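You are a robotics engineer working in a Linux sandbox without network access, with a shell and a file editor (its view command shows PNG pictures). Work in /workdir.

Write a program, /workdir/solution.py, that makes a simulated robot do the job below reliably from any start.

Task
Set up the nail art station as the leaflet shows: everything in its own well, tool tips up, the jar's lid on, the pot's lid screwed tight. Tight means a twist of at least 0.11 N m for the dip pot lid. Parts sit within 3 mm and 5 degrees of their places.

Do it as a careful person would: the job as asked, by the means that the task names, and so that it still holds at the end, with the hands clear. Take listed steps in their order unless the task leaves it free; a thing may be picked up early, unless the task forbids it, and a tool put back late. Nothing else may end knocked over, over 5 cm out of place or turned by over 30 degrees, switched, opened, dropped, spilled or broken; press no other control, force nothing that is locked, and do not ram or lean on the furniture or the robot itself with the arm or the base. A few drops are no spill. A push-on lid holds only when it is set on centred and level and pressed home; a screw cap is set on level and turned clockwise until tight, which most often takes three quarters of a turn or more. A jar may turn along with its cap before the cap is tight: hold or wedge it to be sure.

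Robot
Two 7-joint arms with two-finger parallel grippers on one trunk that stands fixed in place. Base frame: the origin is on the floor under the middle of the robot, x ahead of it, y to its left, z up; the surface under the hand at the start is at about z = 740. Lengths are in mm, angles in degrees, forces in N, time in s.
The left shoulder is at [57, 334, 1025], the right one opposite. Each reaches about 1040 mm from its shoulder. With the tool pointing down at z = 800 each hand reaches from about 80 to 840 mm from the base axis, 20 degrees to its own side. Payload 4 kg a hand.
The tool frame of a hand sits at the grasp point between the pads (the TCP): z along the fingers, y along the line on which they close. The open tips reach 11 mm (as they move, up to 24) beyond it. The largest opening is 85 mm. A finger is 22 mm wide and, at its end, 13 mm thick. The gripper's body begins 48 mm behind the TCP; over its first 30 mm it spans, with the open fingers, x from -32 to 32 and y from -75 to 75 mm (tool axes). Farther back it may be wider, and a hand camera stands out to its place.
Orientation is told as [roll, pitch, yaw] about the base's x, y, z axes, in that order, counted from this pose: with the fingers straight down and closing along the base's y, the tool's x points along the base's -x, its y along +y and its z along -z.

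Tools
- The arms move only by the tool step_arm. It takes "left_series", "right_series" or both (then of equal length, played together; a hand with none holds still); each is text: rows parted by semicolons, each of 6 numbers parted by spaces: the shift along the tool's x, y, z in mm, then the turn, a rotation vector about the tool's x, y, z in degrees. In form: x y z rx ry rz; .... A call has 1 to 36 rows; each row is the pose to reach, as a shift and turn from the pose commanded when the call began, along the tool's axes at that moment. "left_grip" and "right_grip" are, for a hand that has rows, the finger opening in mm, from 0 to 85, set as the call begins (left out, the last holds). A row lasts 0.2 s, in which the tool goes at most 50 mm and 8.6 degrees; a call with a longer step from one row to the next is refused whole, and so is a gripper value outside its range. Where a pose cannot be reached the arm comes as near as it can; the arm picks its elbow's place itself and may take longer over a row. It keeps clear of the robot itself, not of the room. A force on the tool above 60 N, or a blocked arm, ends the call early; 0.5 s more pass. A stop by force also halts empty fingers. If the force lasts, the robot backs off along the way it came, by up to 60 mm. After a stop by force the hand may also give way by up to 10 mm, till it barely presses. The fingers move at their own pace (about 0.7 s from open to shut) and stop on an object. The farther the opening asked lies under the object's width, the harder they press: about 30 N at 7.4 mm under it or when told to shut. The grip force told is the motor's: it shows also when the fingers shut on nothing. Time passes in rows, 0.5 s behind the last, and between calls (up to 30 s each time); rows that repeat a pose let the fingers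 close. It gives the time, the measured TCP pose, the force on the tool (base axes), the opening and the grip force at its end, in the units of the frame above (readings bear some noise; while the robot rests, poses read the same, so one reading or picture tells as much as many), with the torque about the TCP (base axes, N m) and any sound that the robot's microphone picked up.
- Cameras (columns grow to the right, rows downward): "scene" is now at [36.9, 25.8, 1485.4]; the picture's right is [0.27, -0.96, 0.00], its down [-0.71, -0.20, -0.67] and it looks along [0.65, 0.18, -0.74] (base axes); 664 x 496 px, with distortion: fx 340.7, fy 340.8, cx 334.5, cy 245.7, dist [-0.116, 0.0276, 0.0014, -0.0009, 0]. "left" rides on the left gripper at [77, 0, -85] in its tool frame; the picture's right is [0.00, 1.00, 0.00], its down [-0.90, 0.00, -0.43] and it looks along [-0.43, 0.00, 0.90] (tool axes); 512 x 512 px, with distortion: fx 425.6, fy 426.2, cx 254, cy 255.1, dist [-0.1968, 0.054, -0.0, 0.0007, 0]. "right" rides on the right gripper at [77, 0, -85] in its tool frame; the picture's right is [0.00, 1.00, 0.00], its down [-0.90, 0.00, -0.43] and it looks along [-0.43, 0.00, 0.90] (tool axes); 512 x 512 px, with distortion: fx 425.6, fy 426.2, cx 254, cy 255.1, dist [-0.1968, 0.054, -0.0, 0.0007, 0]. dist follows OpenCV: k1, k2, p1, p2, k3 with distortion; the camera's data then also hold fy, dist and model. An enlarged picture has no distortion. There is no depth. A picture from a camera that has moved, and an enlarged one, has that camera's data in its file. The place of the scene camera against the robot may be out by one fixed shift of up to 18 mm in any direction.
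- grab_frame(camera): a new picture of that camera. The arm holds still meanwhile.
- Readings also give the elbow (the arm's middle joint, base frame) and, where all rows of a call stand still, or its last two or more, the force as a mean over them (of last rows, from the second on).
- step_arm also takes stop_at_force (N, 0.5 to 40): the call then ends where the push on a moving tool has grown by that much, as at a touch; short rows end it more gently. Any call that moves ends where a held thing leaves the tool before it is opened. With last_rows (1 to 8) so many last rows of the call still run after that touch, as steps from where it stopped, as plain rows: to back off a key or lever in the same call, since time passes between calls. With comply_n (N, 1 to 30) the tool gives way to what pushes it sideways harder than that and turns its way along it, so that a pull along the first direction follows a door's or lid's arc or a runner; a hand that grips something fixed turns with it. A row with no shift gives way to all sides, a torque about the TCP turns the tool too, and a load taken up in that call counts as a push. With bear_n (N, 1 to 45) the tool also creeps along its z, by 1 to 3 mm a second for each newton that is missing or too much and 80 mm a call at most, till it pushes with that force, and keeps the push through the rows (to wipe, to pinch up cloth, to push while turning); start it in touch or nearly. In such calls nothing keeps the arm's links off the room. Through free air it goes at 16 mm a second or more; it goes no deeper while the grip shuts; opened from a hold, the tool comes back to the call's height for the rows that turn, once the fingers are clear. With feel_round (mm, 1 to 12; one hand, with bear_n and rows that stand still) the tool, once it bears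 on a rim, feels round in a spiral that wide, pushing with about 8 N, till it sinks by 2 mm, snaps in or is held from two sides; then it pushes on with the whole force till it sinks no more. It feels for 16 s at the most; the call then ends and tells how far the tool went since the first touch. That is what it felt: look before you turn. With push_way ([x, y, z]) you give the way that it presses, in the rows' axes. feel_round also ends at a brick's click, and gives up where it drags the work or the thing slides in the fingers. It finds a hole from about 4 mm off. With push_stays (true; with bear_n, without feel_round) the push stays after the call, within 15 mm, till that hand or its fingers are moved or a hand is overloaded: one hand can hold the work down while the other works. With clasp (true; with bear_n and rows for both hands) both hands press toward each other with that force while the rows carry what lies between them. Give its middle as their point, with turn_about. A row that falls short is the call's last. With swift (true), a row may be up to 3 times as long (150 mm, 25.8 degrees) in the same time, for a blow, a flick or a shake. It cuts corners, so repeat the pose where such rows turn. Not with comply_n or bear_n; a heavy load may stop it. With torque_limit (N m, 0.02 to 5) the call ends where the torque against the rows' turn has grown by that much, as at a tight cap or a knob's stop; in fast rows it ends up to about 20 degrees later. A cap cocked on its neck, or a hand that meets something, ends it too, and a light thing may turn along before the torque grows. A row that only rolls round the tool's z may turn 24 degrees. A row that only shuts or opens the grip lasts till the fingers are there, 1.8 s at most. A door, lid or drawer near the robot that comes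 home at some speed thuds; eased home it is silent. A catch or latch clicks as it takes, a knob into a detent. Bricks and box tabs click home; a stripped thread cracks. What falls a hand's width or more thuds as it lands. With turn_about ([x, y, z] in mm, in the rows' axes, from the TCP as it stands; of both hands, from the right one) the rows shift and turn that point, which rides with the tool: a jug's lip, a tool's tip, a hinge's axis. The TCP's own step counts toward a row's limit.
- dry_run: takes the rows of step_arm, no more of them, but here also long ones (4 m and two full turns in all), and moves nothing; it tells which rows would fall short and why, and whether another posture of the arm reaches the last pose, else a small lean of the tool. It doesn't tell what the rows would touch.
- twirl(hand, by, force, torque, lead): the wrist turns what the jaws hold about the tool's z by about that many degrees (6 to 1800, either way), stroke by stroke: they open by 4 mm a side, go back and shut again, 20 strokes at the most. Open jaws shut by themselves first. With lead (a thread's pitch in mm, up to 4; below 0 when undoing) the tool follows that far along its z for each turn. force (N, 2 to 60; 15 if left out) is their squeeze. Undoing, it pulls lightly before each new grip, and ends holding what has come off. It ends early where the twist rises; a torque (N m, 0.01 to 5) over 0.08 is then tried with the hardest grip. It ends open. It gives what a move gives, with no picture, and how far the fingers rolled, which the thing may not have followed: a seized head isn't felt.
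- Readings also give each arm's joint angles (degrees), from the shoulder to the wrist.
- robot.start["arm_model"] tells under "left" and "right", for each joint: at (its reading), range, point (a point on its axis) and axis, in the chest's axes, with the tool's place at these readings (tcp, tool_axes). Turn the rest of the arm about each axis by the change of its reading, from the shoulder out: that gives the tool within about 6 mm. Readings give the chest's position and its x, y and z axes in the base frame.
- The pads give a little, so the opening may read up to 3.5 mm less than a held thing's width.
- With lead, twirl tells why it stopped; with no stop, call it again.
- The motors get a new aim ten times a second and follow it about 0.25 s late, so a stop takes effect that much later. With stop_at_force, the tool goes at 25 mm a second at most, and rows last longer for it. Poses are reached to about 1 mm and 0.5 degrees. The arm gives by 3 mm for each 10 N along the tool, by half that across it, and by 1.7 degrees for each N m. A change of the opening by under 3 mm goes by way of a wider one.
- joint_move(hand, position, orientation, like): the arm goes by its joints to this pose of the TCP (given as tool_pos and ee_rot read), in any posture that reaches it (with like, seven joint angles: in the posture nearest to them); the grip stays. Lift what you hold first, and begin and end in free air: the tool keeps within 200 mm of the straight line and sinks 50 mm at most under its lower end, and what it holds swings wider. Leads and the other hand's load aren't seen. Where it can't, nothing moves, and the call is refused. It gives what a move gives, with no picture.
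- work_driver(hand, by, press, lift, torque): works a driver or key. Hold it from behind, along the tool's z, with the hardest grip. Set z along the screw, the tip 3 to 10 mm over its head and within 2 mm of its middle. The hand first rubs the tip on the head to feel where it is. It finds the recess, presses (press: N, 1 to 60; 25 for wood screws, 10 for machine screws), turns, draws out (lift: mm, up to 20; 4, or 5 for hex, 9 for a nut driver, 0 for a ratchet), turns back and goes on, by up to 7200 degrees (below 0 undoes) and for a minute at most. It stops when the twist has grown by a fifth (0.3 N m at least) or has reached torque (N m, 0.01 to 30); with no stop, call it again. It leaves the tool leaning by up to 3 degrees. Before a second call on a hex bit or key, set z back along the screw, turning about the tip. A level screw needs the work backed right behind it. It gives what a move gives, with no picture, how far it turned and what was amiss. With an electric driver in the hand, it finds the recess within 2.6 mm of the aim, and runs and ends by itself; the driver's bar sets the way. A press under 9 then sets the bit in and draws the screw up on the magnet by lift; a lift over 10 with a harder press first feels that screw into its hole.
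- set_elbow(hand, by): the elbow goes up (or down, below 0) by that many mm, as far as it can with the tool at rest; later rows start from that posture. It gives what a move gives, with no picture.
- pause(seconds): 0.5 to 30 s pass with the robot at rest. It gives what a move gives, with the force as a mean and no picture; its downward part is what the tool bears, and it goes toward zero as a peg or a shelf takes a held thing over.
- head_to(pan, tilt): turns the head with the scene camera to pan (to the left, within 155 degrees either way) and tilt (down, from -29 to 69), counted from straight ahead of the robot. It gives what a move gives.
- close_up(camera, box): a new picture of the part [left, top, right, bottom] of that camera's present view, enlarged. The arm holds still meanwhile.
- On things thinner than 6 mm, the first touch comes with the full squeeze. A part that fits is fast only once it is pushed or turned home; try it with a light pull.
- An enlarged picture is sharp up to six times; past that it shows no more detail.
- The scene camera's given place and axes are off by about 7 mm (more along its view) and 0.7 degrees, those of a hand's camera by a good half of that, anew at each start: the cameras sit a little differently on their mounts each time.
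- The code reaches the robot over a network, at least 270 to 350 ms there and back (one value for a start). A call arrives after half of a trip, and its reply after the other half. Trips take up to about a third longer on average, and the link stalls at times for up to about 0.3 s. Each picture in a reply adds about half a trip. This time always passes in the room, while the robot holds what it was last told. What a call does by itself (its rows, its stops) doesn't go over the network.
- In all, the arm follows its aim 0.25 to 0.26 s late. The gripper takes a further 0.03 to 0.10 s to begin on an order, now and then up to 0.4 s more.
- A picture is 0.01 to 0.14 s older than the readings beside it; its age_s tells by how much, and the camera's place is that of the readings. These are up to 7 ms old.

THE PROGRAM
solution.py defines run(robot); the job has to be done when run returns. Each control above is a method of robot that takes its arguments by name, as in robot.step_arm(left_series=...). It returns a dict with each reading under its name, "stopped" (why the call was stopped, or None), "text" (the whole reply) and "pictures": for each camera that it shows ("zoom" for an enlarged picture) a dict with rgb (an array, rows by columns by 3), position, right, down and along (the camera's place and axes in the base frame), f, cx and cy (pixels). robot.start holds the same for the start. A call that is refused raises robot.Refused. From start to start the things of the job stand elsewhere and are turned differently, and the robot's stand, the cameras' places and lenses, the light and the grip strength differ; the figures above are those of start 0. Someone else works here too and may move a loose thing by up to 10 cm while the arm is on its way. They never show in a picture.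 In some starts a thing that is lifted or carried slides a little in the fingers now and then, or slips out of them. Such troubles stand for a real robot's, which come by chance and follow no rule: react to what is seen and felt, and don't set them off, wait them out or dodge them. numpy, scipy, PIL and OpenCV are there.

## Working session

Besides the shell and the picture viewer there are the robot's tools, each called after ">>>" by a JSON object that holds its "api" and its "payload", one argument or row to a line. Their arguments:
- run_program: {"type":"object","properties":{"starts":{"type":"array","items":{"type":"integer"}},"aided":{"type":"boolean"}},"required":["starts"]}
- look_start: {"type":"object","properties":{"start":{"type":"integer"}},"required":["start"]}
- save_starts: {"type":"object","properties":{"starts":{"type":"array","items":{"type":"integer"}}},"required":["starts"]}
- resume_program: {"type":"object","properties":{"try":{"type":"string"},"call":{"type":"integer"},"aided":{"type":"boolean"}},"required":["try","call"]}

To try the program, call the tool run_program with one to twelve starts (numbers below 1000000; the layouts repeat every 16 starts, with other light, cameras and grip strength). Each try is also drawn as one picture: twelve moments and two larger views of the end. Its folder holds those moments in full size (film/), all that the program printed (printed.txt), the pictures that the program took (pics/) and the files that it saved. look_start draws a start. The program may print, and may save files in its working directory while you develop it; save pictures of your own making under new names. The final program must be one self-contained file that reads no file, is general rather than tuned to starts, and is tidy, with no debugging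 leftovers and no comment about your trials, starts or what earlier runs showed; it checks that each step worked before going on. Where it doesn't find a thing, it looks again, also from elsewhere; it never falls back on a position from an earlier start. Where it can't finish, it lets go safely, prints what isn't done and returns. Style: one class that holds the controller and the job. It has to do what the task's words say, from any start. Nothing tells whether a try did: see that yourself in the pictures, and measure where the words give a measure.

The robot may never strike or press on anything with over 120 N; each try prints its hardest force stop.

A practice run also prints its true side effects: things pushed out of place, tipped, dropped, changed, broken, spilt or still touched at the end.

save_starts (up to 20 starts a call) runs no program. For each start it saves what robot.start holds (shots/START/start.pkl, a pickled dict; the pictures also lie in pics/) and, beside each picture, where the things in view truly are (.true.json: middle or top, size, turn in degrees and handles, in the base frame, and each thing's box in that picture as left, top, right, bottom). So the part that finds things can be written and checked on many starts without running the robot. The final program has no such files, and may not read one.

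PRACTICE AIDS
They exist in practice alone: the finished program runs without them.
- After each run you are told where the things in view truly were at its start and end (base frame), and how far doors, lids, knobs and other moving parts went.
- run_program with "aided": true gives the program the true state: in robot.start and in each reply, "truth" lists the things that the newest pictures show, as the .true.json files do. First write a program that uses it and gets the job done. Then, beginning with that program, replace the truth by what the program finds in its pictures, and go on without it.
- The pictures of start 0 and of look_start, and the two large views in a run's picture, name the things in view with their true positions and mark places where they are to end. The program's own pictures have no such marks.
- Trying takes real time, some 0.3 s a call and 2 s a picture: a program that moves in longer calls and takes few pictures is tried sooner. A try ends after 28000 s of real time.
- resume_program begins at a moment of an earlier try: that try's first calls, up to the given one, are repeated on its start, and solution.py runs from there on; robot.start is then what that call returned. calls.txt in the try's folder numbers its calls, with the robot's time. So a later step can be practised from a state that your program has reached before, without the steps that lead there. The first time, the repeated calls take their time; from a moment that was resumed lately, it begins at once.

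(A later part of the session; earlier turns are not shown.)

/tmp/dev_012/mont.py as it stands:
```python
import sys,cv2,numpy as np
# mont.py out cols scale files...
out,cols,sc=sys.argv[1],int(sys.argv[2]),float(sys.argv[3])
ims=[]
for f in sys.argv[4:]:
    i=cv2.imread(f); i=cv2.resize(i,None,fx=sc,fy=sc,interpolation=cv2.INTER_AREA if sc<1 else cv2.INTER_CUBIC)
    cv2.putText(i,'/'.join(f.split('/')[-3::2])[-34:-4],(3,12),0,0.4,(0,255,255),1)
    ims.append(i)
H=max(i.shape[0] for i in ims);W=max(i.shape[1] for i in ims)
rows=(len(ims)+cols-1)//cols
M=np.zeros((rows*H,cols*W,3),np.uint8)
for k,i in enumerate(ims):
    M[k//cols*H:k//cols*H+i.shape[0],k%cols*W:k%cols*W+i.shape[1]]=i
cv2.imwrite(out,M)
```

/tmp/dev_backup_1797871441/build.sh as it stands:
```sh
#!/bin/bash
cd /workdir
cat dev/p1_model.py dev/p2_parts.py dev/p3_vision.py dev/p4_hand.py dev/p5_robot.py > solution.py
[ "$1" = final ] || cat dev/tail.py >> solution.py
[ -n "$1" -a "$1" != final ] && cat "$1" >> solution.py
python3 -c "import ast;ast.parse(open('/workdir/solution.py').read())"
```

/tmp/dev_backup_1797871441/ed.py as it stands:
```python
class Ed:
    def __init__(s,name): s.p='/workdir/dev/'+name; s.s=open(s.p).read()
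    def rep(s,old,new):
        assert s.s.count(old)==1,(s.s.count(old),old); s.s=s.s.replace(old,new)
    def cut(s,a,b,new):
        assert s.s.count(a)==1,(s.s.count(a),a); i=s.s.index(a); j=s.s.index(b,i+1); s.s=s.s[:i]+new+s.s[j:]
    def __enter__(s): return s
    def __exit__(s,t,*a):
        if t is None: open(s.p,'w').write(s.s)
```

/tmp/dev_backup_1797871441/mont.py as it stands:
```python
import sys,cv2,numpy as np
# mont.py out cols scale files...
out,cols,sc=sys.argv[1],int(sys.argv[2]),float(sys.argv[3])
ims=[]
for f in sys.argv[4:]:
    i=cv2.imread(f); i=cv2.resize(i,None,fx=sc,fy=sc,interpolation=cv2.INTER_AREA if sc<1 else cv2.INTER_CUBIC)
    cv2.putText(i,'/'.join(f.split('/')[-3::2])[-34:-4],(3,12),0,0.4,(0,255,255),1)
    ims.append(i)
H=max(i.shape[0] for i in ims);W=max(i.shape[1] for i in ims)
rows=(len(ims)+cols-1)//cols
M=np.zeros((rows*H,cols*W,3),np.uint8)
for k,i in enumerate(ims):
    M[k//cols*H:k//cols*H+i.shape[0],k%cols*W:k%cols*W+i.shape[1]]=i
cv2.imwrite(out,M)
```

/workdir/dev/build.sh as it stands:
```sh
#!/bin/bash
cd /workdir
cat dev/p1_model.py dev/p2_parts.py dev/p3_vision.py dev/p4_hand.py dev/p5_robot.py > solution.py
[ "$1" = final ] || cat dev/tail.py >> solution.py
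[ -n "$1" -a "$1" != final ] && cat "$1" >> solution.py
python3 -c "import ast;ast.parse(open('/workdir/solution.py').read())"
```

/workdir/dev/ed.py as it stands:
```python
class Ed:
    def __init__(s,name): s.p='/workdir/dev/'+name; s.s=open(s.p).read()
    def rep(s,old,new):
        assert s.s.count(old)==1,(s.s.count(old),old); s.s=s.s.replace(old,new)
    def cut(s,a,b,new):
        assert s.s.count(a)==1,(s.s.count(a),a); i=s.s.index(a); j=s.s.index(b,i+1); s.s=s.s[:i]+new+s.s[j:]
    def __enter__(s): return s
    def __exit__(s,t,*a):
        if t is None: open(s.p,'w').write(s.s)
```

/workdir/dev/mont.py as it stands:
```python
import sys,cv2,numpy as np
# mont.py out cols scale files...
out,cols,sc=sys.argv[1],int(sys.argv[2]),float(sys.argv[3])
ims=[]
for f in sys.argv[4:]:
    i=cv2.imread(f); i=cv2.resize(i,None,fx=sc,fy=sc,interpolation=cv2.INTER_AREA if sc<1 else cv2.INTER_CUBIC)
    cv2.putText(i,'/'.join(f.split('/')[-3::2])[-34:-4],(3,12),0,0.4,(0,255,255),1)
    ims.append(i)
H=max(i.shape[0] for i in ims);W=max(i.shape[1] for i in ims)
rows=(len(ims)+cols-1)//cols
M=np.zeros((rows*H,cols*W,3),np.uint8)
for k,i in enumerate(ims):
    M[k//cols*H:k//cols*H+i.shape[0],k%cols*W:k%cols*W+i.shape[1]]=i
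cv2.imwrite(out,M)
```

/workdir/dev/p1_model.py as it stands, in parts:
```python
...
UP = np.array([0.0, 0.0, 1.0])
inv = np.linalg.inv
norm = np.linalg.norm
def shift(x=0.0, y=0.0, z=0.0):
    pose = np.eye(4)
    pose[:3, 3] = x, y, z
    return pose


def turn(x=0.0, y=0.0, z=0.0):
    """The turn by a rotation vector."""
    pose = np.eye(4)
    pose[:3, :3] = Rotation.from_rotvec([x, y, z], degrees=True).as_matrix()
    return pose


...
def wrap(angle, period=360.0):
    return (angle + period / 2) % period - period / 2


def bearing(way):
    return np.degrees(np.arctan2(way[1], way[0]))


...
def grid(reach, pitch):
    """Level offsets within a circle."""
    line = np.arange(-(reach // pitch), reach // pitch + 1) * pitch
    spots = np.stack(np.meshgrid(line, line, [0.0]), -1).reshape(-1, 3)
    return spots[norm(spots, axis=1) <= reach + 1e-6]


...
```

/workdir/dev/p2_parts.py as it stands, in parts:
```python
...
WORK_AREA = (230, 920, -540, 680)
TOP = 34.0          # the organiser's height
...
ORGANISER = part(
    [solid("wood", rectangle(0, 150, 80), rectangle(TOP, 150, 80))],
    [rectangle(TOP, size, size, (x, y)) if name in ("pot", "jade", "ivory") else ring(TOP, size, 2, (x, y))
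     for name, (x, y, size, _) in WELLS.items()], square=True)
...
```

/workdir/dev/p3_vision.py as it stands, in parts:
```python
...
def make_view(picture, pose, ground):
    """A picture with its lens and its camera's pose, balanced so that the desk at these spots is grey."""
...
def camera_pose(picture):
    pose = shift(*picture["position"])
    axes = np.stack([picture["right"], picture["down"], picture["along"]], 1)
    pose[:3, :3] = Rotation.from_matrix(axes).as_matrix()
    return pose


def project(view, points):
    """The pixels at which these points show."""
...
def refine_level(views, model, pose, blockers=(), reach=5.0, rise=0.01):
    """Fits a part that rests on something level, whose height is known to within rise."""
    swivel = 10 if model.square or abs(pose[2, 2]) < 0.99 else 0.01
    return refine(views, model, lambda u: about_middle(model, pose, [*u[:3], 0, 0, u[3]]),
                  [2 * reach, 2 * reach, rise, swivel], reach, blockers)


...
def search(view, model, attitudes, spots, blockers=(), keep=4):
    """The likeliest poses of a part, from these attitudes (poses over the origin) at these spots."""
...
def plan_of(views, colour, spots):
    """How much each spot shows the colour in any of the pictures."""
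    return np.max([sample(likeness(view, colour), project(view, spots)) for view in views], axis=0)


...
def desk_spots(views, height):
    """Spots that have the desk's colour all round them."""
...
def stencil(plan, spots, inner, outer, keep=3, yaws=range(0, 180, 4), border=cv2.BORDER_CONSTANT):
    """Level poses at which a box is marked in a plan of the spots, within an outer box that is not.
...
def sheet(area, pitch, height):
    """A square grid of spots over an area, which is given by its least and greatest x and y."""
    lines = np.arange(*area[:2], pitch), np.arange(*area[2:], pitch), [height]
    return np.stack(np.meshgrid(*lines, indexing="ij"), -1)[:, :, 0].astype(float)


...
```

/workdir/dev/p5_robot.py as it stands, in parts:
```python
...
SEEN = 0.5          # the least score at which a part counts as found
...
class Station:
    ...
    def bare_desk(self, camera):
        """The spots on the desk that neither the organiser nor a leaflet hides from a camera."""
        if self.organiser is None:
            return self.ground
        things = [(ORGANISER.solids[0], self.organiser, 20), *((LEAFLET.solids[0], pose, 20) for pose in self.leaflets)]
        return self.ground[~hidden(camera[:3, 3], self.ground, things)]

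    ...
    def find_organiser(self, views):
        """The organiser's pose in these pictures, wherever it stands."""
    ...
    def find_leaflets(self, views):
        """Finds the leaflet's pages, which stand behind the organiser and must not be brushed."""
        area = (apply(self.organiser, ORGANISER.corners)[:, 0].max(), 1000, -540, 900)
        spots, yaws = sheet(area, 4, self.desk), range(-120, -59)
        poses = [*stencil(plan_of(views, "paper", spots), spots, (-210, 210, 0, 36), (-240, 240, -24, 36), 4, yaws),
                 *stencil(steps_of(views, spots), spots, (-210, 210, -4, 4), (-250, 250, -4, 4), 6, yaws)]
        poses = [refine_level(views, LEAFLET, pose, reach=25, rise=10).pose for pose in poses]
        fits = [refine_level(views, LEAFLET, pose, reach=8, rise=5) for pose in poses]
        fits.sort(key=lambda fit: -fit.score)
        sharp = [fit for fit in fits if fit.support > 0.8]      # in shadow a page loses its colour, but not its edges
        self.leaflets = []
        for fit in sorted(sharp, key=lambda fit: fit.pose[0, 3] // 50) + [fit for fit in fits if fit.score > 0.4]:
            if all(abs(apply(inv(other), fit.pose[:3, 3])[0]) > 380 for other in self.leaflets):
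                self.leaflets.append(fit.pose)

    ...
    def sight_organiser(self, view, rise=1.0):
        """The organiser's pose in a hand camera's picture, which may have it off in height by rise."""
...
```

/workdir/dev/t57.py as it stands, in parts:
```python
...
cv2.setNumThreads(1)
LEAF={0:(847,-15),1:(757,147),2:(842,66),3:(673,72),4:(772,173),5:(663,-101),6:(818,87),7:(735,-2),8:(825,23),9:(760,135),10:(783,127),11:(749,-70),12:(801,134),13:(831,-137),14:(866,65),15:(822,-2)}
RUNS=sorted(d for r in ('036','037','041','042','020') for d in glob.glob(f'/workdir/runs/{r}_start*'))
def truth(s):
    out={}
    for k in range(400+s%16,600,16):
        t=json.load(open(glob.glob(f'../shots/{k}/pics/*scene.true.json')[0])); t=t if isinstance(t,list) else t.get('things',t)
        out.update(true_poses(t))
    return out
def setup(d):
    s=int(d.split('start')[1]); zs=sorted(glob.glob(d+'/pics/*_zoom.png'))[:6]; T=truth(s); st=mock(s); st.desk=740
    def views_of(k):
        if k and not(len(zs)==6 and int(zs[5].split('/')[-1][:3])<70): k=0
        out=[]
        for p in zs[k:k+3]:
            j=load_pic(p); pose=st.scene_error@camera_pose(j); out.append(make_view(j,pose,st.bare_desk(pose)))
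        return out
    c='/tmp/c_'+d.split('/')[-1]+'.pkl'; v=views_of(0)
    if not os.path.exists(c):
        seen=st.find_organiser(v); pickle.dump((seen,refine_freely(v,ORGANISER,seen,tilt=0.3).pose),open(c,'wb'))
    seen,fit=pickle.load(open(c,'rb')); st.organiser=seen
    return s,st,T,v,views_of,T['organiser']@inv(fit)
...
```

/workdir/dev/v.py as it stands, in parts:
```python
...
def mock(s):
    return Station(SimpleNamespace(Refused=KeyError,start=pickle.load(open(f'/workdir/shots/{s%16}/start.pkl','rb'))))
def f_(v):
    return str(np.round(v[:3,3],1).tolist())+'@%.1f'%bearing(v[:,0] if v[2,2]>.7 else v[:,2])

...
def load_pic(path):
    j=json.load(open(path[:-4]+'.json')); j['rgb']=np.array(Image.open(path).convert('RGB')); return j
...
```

View /tmp/mv3.png

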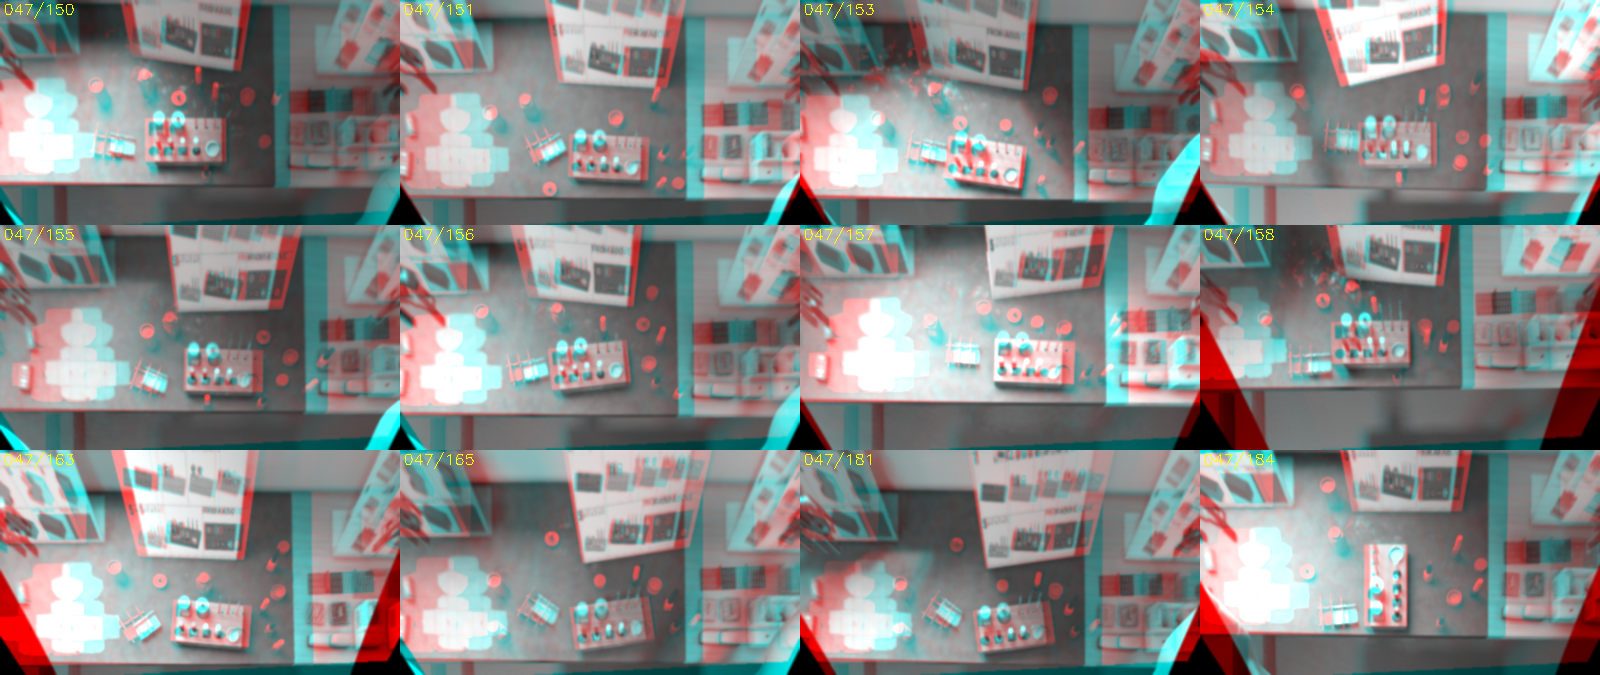

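```bash
cd /workdir/dev; ls ../runs/047_start184/pics/*.png | head -40 | xargs -n1 basename | tr '\n' ' '; python3 mont.py /tmp/a.png 6 0.5 $(ls ../runs/047_start184/pics/*.png | grep -v 000_ | head -24); sed -n 1020,1080p p5_robot.py
```

```text
000_left.png 000_right.png 000_scene.png 006_zoom.png 007_zoom.png 008_zoom.png 011_left.png 014_left.png 016_left.png 019_left.png 022_left.png 026_zoom.png 027_zoom.png 028_zoom.png 031_left.png 034_left.png 036_left.png 039_left.png 041_left.png 046_right.png 048_right.png 051_right.png 053_right.png 056_right.png 060_zoom.png 061_zoom.png 062_zoom.png 065_left.png 068_left.png 070_left.png 074_left.png 085_left.png 087_left.png 091_left.png 094_left.png 099_left.png 102_left.png 104_left.png 107_left.png 110_left.png         for hand in list(self.held):
            with suppress(*MISHAPS):
                self.put_aside(hand)
            if hand in self.held:
                self.let_go(hand)
        for hand in filter(self.twisted, SIDES):
            self.park(hand)

    def attempt(self, action, *arguments):
        """Tries a step once, with free hands; tells whether it worked."""
        try:
            self.recover()
            action(*arguments)
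            return True
        except MISHAPS as setback:
            print(f"Could not {action.__name__.replace('_', ' ')}", *(f"({what})" for what in arguments), "-", setback)
            return False

    def crooked(self, name):
        """Whether a part that sits in its well leans there, or faces the wrong way."""
        pose = self.places[name]
        return tilt_of(pose) > 1.9 or abs(self.askew(name, pose)) > (4.5 if name in SQUARE_BOTTLES else 2.5)

    def undone(self):
        """The parts that are not yet as the leaflet shows them, in its order."""
        return [name for name in PARTS if name not in self.seated or name in self.places and self.crooked(name)]

    def work(self):
        """Puts the parts away in the leaflet's order, until a last look finds nothing that can be bettered."""
        tries, inspected = dict.fromkeys([*PARTS, "inspection"], 0), False
        while True:
            ready = [name for name in self.undone()
                     if tries[name] < TRIES and (name not in LIDS or LIDS[name][0] in self.seated)]
            if ready:
                tries[ready[0]] += 1
                in_well = ready[0] in self.seated and ready[0] not in SQUARE_BOTTLES     # a well hides a bottle's turn
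                self.attempt(self.true_up if in_well else self.put_away, ready[0])
                inspected = False
            elif inspected or tries["inspection"] == TRIES:
                return
            else:
                tries["inspection"] += 1
                inspected = self.attempt(self.inspect)

    def run(self):
        """Does the job, takes the hands clear, and tells what is left undone."""
        if any(self.attempt(self.get_ready) for _ in range(3)):
            self.work()
        for hand in SIDES:
            any(self.attempt(self.park, hand) for _ in range(3))
        undone = self.undone()
        print(f"Not done: {', '.join(undone)}." if undone else "The station is set up.")


def run(robot):
    Station(robot).run()
```

View /tmp/a.png

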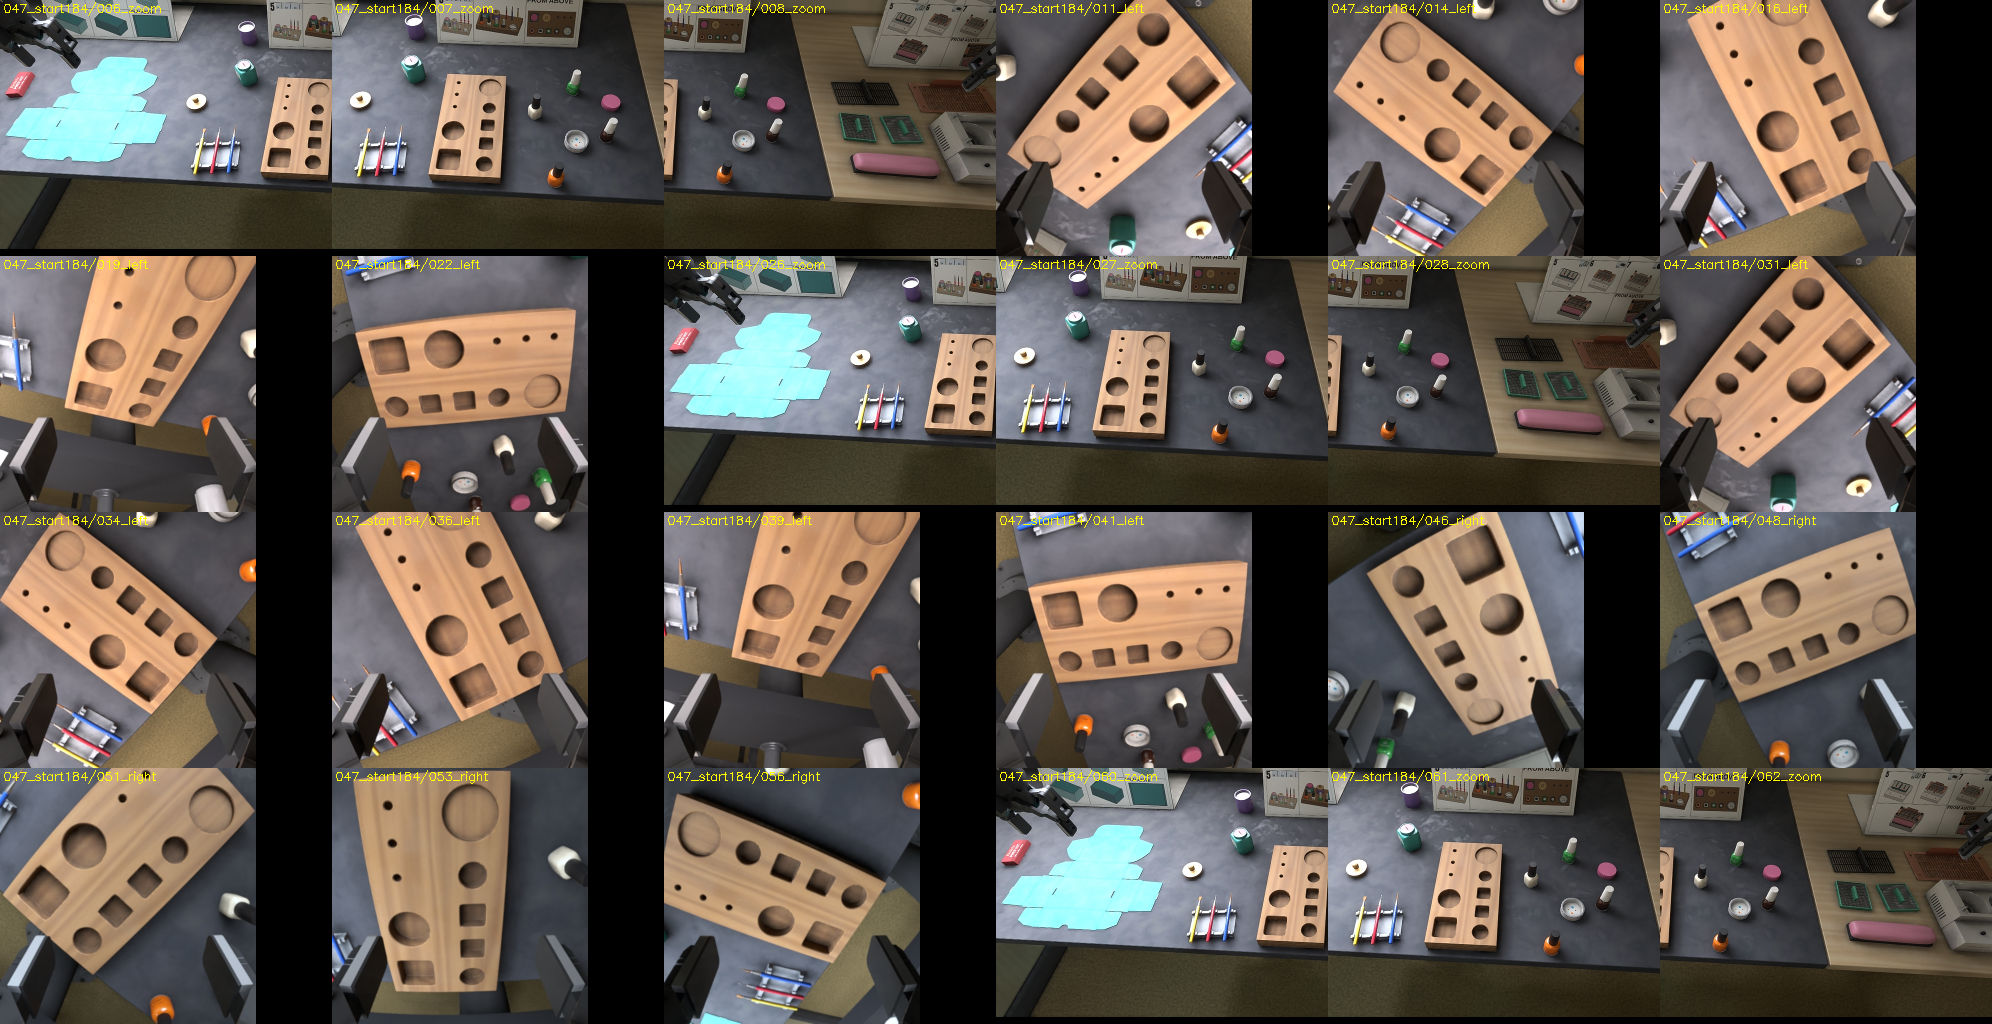

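```bash
cd /workdir/dev; cat > t65.py <<'E'
import sys
exec(open('t57.py').read().split("if __name__")[0])
d='/workdir/runs/047_start184'
st=mock(184)
for zs,hs in ((['006','007','008'],['011','014','016','019','022']),(['026','027','028'],['031','034','036','039','041'])):
    v=[]
    for z in zs:
        j=load_pic(f'{d}/pics/{z}_zoom.png'); pose=st.scene_error@camera_pose(j); v.append(make_view(j,pose,st.bare_desk(pose)))
    box, blockers, fits = np.array([-150, 150, -80, 80]), st.blockers("organiser"), []
    spots = sheet(WORK_AREA, 5, st.desk + TOP)
    for rough in stencil(plan_of(v, "wood", spots), spots, box, box + [-30, 30, -30, 30]):
        print('rough',f_(rough))
        view = min(v, key=lambda view: norm(project(view, rough[:3, 3]) - view.size / 2))
        attitudes = [turn(z=bearing(rough[:, 0]) + yaw) for yaw in (-2, 0, 2, 178, 180, 182)]
        for pose in search(view, ORGANISER, attitudes, grid(24, 3) + rough[:3, 3] - TOP * UP, keep=3):
            f=refine_level([view], ORGANISER, pose, blockers, reach=4, rise=3); print('   ',f_(pose),f_(f.pose),round(f.score,2),round(f.support,2))
    st.organiser=st.find_organiser(v); print('org',f_(st.organiser))
    st.ground=desk_spots(v,st.desk); st.find_leaflets(v); print([f_(p) for p in st.leaflets])
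    for h in hs:
        j=load_pic(f'{d}/pics/{h}_left.png'); pose=camera_pose(j); w=make_view(j,pose,st.bare_desk(pose))
        try: p=st.sight_organiser(w,rise=10); print(h,f_(p),refine_level([w],ORGANISER,p).support)
        except Setback as e: print(h,e)
E
python3 t65.py
```

```text
rough [520.0, 100.0, 774.0]@0.0
    [541.0, 100.0, 740.0]@0.0 [545.0, 98.3, 734.8]@-0.2 0.49 0.42
    [541.0, 100.0, 740.0]@180.0 [538.1, 98.7, 750.2]@179.8 0.51 0.42
    [538.0, 112.0, 740.0]@-178.0 [543.9, 113.2, 734.7]@-179.1 0.23 0.21
rough [800.0, -450.0, 774.0]@176.0
    [791.0, -462.0, 740.0]@-2.0 [793.9, -463.5, 737.4]@-0.9 0.28 0.23
    [791.0, -462.0, 740.0]@178.0 [791.9, -463.2, 738.0]@179.2 0.29 0.25
    [806.0, -462.0, 740.0]@-2.0 [808.4, -463.5, 737.7]@-0.9 0.27 0.22
rough [640.0, 100.0, 774.0]@0.0
    [616.0, 100.0, 740.0]@0.0 [609.9, 98.8, 749.2]@-0.0 0.41 0.39
    [616.0, 100.0, 740.0]@180.0 [610.4, 98.7, 749.4]@179.9 0.36 0.3
    [655.0, 100.0, 740.0]@178.0 [650.8, 99.1, 745.3]@179.4 0.29 0.27
org [538.1, 98.7, 750.2]@179.8
['[819.7, 19.3, 770.6]@-89.8', '[876.8, 707.5, 734.0]@-90.1']
011 the organiser is not where it was
014 the organiser is not where it was
016 the organiser is not where it was
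019 the organiser is not where it was
022 the organiser is not where it was
rough [530.0, 100.0, 774.0]@0.0
    [539.0, 100.0, 740.0]@0.0 [525.1, 98.4, 752.9]@-0.1 0.71 0.7
    [542.0, 100.0, 740.0]@180.0 [537.8, 98.6, 751.0]@179.8 0.52 0.42
    [554.0, 100.0, 740.0]@0.0 [546.9, 98.7, 750.1]@-0.2 0.42 0.36
rough [775.0, -445.0, 774.0]@176.0
    [766.0, -460.0, 740.0]@-2.0 [765.3, -463.3, 736.7]@-0.9 0.27 0.27
    [766.0, -460.0, 740.0]@178.0 [764.0, -463.1, 737.2]@179.1 0.28 0.29
    [793.0, -460.0, 740.0]@178.0 [795.7, -463.4, 737.6]@179.1 0.25 0.23
rough [365.0, -450.0, 774.0]@24.0
    [353.0, -468.0, 740.0]@-154.0 [350.4, -466.1, 742.7]@-153.9 0.09 0.13
    [353.0, -468.0, 740.0]@26.0 [353.2, -468.4, 739.8]@25.8 0.09 0.11
    [380.0, -459.0, 740.0]@26.0 [379.9, -458.3, 739.8]@26.0 0.09 0.13
org [525.1, 98.4, 752.9]@-0.1
['[849.7, 27.9, 743.8]@-89.8', '[878.2, 770.8, 733.0]@-90.1']
031 [512.0, 99.3, 742.0]@0.0 0.8793616653851408
034 [518.7, 96.3, 743.2]@0.1 0.9537835464803655
036 [520.2, 97.2, 743.2]@0.1 0.9392616838551177
039 [523.7, 100.9, 740.2]@-0.0 0.9592859913840284
041 [520.1, 106.2, 741.5]@0.0 0.9145452488643167
```

```bash
cd /workdir/dev; cat > t66.py <<'E'
import sys
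exec(open('t57.py').read().split("if __name__")[0])
RUNS=sorted(d for r in sys.argv[2].split(',') for d in glob.glob(f'/workdir/runs/{r}_start*'))
for d in RUNS[int(sys.argv[1])::2]:
    s=int(d.split('start')[1]); st=mock(s); T=truth(s)['organiser']; v=[]
    for p in sorted(glob.glob(d+'/pics/*_zoom.png'))[:3]:
        j=load_pic(p); pose=camera_pose(j); v.append(make_view(j,pose,st.bare_desk(pose)))
    t=time.time()
    box, blockers, fits = np.array([-150, 150, -80, 80]), st.blockers("organiser"), {0:[],14:[],-14:[]}
    spots = sheet(WORK_AREA, 5, st.desk + TOP)
    for rough in stencil(plan_of(v, "wood", spots), spots, box, box + [-30, 30, -30, 30]):
        view = min(v, key=lambda view: norm(project(view, rough[:3, 3]) - view.size / 2))
        attitudes = [turn(z=bearing(rough[:, 0]) + yaw) for yaw in (-2, 0, 2, 178, 180, 182)]
        ray = rough[:3, 3] - view.pose[:3, 3]
        for h in fits:
            middle = rough[:3, 3] + ray * h / ray[2] - TOP * UP
            for pose in search(view, ORGANISER, attitudes, grid(24, 3) + middle, keep=3):
                fits[h].append(refine_level([view], ORGANISER, pose, blockers, reach=4, rise=3))
    out=[]
    for L in (fits[0],sum(fits.values(),[])):
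        f=max(L,key=lambda f:f.score+f.support); e=f.pose[:3,3]-T[:3,3]
        out.append('%s%d,%d,%d %.2f/%.2f'%('FLIP '*int(abs(wrap(bearing(f.pose[:,0])-bearing(T[:,0])))>10),*e,f.score,f.support))
    print(d[14:].replace('_start','/'),s%16,*out,'%.0fs'%(time.time()-t),sep=' | ',flush=True)
E
time (python3 t66.py 0 047,046,043,042,037 > /tmp/o0.txt 2>&1 &  python3 t66.py 1 047,046,043,042,037 > /tmp/o1.txt 2>&1; wait); sort /tmp/o0.txt /tmp/o1.txt
```

```text
037/199 | 7 | 0,-16,1 0.63/0.97 | 1,-16,0 0.65/0.97 | 5s
037/446 | 14 | -5,7,8 0.77/0.87 | -5,7,8 0.77/0.87 | 5s
037/470 | 6 | 0,-2,10 0.89/0.90 | -1,-2,11 0.88/0.91 | 5s
037/484 | 4 | -6,-4,13 0.74/0.97 | -6,-4,13 0.74/0.97 | 6s
037/488 | 8 | 2,-22,10 0.94/0.97 | 0,-22,12 0.95/0.97 | 5s
037/491 | 11 | -5,-9,6 0.74/0.88 | -6,-9,7 0.74/0.89 | 5s
037/561 | 1 | -2,1,7 0.93/0.95 | -2,1,7 0.93/0.95 | 4s
037/582 | 6 | 0,-11,0 0.78/0.94 | 0,-11,0 0.78/0.94 | 3s
042/115 | 3 | -1,-22,-9 0.85/0.97 | -1,-22,-10 0.85/0.97 | 5s
042/116 | 4 | 6,9,2 0.82/0.95 | 6,9,2 0.82/0.95 | 4s
042/117 | 5 | 8,12,11 0.87/0.89 | 7,12,12 0.89/0.90 | 5s
042/118 | 6 | -25,-6,-2 0.77/0.92 | -26,-7,0 0.77/0.92 | 5s
042/119 | 7 | -3,4,10 0.86/0.99 | -3,4,10 0.86/0.99 | 4s
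042/121 | 9 | 9,0,7 0.93/0.92 | 9,0,7 0.93/0.92 | 5s
042/122 | 10 | 7,8,-5 0.93/0.93 | 6,8,-4 0.93/0.93 | 4s
042/123 | 11 | -13,0,6 0.83/0.89 | -13,0,6 0.83/0.89 | 5s
042/124 | 12 | 0,4,6 0.91/0.90 | 0,4,7 0.92/0.90 | 4s
042/125 | 13 | -6,13,0 0.86/0.89 | -6,13,0 0.87/0.90 | 4s
042/126 | 14 | -4,-8,8 0.76/0.94 | -5,-8,9 0.77/0.94 | 4s
042/136 | 8 | -6,6,19 0.90/0.96 | -7,6,21 0.91/0.97 | 5s
043/127 | 15 | 7,-7,9 0.79/0.96 | 7,-6,10 0.79/0.96 | 4s
043/128 | 0 | 8,-11,13 0.96/0.93 | 6,-12,16 0.97/0.96 | 4s
043/129 | 1 | 0,-6,-4 0.78/0.94 | 0,-6,-4 0.78/0.94 | 4s
043/130 | 2 | 13,10,3 0.91/0.91 | 15,10,1 0.93/0.95 | 5s
043/131 | 3 | 10,-7,17 0.93/0.96 | 10,-7,17 0.93/0.97 | 4s
043/132 | 4 | 15,8,10 0.76/0.88 | 14,7,12 0.77/0.90 | 4s
043/133 | 5 | -2,1,6 0.95/0.95 | -2,1,7 0.96/0.96 | 5s
043/134 | 6 | -6,-10,7 0.76/0.91 | -7,-10,8 0.76/0.92 | 5s
043/135 | 7 | 4,-3,3 0.83/0.94 | 5,-3,2 0.84/0.96 | 5s
043/137 | 9 | 10,-5,0 0.78/0.97 | 10,-5,0 0.78/0.97 | 5s
043/138 | 10 | 2,-7,11 0.97/0.97 | 1,-7,12 0.97/0.97 | 5s
043/152 | 8 | 0,-5,8 0.97/0.97 | -1,-5,10 0.97/0.97 | 5s
046/139 | 11 | -4,0,6 0.79/0.94 | -4,0,6 0.80/0.95 | 5s
046/140 | 12 | 1,-19,13 0.77/0.96 | 1,-19,13 0.77/0.96 | 6s
046/141 | 13 | 2,-7,0 0.76/0.90 | 2,-7,1 0.77/0.91 | 6s
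046/142 | 14 | 19,6,6 0.78/0.85 | 17,6,8 0.78/0.85 | 5s
046/143 | 15 | -2,11,2 0.79/0.90 | -2,11,2 0.79/0.90 | 5s
046/144 | 0 | -13,13,16 0.79/0.87 | -16,11,20 0.82/0.94 | 5s
046/145 | 1 | 8,9,7 0.89/0.93 | 7,8,8 0.90/0.94 | 5s
046/146 | 2 | 1,3,11 0.78/0.93 | 0,3,12 0.78/0.93 | 5s
046/147 | 3 | 16,-4,10 0.95/0.93 | 15,-4,10 0.95/0.93 | 5s
046/148 | 4 | 1,-12,-1 0.82/0.97 | 1,-11,-3 0.81/0.97 | 5s
046/149 | 5 | 12,-2,5 0.77/0.96 | 12,-2,5 0.77/0.96 | 5s
046/168 | 8 | -7,5,2 0.95/0.97 | -8,5,4 0.96/0.97 | 5s
047/150 | 6 | 5,9,16 0.77/0.77 | 1,7,21 0.85/0.94 | 5s
047/151 | 7 | 3,0,12 0.75/0.92 | 2,0,14 0.77/0.94 | 3s
047/153 | 9 | 0,8,7 0.79/0.97 | 0,8,7 0.79/0.97 | 4s
047/154 | 10 | 0,-10,1 0.87/0.87 | 1,-10,0 0.89/0.89 | 3s
047/155 | 11 | 2,1,5 0.78/0.91 | 1,2,6 0.78/0.91 | 3s
047/156 | 12 | -13,-10,6 0.83/0.90 | -13,-10,6 0.83/0.90 | 4s
047/157 | 13 | -17,3,14 0.75/0.91 | -17,3,14 0.75/0.91 | 3s
047/158 | 14 | 0,16,4 0.92/0.94 | 1,16,2 0.94/0.97 | 3s
047/163 | 3 | -6,7,0 0.78/0.95 | -6,7,0 0.79/0.96 | 3s
047/165 | 5 | 0,6,14 0.94/0.95 | 0,6,14 0.94/0.95 | 3s
047/181 | 5 | -3,0,-6 0.97/0.98 | -3,0,-6 0.97/0.98 | 3s
047/184 | 8 | FLIP 21,-1,10 0.51/0.42 | -1,-3,23 0.90/0.95 | 3s
real	2m19.530s
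user	4m19.282s
sys	0m1.402s
```

```bash
cd /workdir/dev; python3 - <<'E'
from ed import Ed
with Ed('p5_robot.py') as e:
    e.rep('''            for pose in search(view, ORGANISER, attitudes, grid(24, 3) + rough[:3, 3] - TOP * UP, keep=3):
                fits.append(refine_level([view], ORGANISER, pose, blockers, reach=4, rise=3))
        fit = max(fits, key=lambda fit: fit.score + fit.support, default=None)
        if fit is None or max(fit.score, fit.support - 0.2) < SEEN:     # uneven light takes from its colour
''','''            ray = rough[:3, 3] - view.pose[:3, 3]
            for height in range(-24, 25, 12):       # the camera's given place may be out by so much
                foot = rough[:3, 3] + ray * height / ray[2] - TOP * UP
                fits += [refine_level([view], ORGANISER, pose, blockers, reach=4, rise=3)
                         for pose in search(view, ORGANISER, attitudes, grid(24, 3) + foot, keep=3)]
        fit = max(fits, key=lambda fit: fit.score + fit.support, default=None)
        if fit is None or fit.support < (0.5 if fit.score > SEEN else 0.7):     # uneven light takes from its colour
''')
E
./build.sh final; python3 lint.py
cat > t67.py <<'E'
import sys
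exec(open('t57.py').read().split("if __name__")[0])
RUNS=sorted(d for r in sys.argv[2].split(',') for d in glob.glob(f'/workdir/runs/{r}'))
rng=np.random.default_rng(int(sys.argv[1]))
for d in RUNS[int(sys.argv[1])::2]:
    s=int(d.split('start')[1]); T=truth(s)['organiser']; pics=[load_pic(p) for p in sorted(glob.glob(d+'/pics/*_zoom.png'))[:3]]
    st=mock(s); v=[make_view(j,camera_pose(j),st.bare_desk(camera_pose(j))) for j in pics]
    err=T@inv(st.find_organiser(v)); out=[]
    for dz in (-32,-18,18,32):
        st=mock(s); by=shift(*rng.uniform(-20,20,2),dz)
        for w,j in zip(v,pics): w.pose=by@err@camera_pose(j)
        t=time.time()
        try:
            p=st.find_organiser(v); e=p[:3,3]-(by@T)[:3,3]; st.organiser=p; st.find_leaflets(v)
            lf=min([norm((inv(by)@q)[:2,3]-LEAF[s%16]) for q in st.leaflets]+[999])
            out.append('%s%d,%d,%d L%d'%('FLIP '*int(abs(wrap(bearing(p[:,0])-bearing(T[:,0])))>10),*e,lf))
        except Setback as e: out.append('NONE')
    print(d[14:].replace('_start','/'),s%16,*out,'%.0fs'%(time.time()-t),sep=' | ',flush=True)
E
sed -i 's/10:(783,127)/10:(792,88)/' t57.py
L='047_start184,046_start168,043_start152,042_start136,046_start149,046_start142,047_start165,046_start139,047_start157,046_start147'
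time (python3 t67.py 0 $L > /tmp/o0.txt 2>&1 &  python3 t67.py 1 $L > /tmp/o1.txt 2>&1; wait); sort /tmp/o0.txt /tmp/o1.txt
```

```text
unused def __init__
no doc: ['evidence', '__init__', 'clear_height']
long: [] 1979
042/136 | 8 | 0,0,0 L4 | 0,0,0 L4 | 0,0,0 L27 | 0,0,-1 L23 | 9s
043/152 | 8 | 0,0,0 L4 | 0,0,-1 L4 | 0,0,-1 L4 | 1,0,-1 L26 | 9s
046/139 | 11 | 0,0,0 L0 | 0,0,0 L0 | 1,0,-2 L0 | 1,0,-1 L21 | 11s
046/142 | 14 | 0,0,0 L6 | 0,0,0 L6 | 2,0,-2 L30 | 0,0,-1 L21 | 11s
046/147 | 3 | 0,0,0 L0 | 0,0,0 L0 | 0,0,0 L0 | 0,0,0 L20 | 12s
046/149 | 5 | 0,0,0 L1 | 0,0,0 L1 | 0,0,0 L1 | 0,0,0 L582 | 10s
046/168 | 8 | 0,0,0 L3 | 0,0,0 L3 | 0,0,0 L3 | 1,0,-2 L19 | 8s
047/157 | 13 | -1,0,2 L6 | 0,0,0 L5 | 1,0,-2 L5 | 0,0,0 L23 | 10s
047/165 | 5 | 0,0,1 L1 | 0,0,1 L1 | 0,0,0 L1 | 0,0,0 L31 | 7s
047/184 | 8 | 0,0,1 L2 | -1,0,2 L2 | 0,0,0 L2 | 0,0,0 L69 | 7s
real	3m52.515s
user	7m18.680s
sys	0m0.978s
```

```bash
cd /workdir/dev; python3 - <<'E'
from ed import Ed
with Ed('p5_robot.py') as e:
    e.rep('''sheet(area, 4, self.desk), range(-120, -59)''','''sheet(area, 4, self.organiser[2, 3]), range(-120, -59)''')
E
./build.sh final; sed -i 's/for dz in (-32,-18,18,32)/for dz in (-30,32)/' t67.py
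L='047_start184,046_start168,043_start152,042_start136,046_start149,046_start142,047_start165,046_start139,047_start157,046_start147'
time (python3 t67.py 0 $L > /tmp/o0.txt 2>&1 &  python3 t67.py 1 $L > /tmp/o1.txt 2>&1; wait); sort /tmp/o0.txt /tmp/o1.txt
```

```text
042/136 | 8 | 0,0,0 L4 | 0,0,-1 L4 | 11s
043/152 | 8 | 0,0,0 L4 | 1,0,-1 L4 | 10s
046/139 | 11 | 0,0,0 L0 | 1,0,-1 L0 | 11s
046/142 | 14 | 0,0,0 L6 | 2,0,-2 L6 | 12s
046/147 | 3 | 0,0,0 L0 | 0,0,0 L0 | 10s
046/149 | 5 | 0,0,0 L1 | 0,0,0 L1 | 9s
046/168 | 8 | 0,0,0 L3 | 1,0,-2 L3 | 9s
047/157 | 13 | -1,0,2 L5 | 0,0,0 L5 | 10s
047/165 | 5 | 0,0,1 L1 | 0,0,0 L1 | 8s
047/184 | 8 | -1,0,2 L2 | 0,0,0 L2 | 8s
real	2m13.198s
user	4m6.592s
sys	0m0.740s
```

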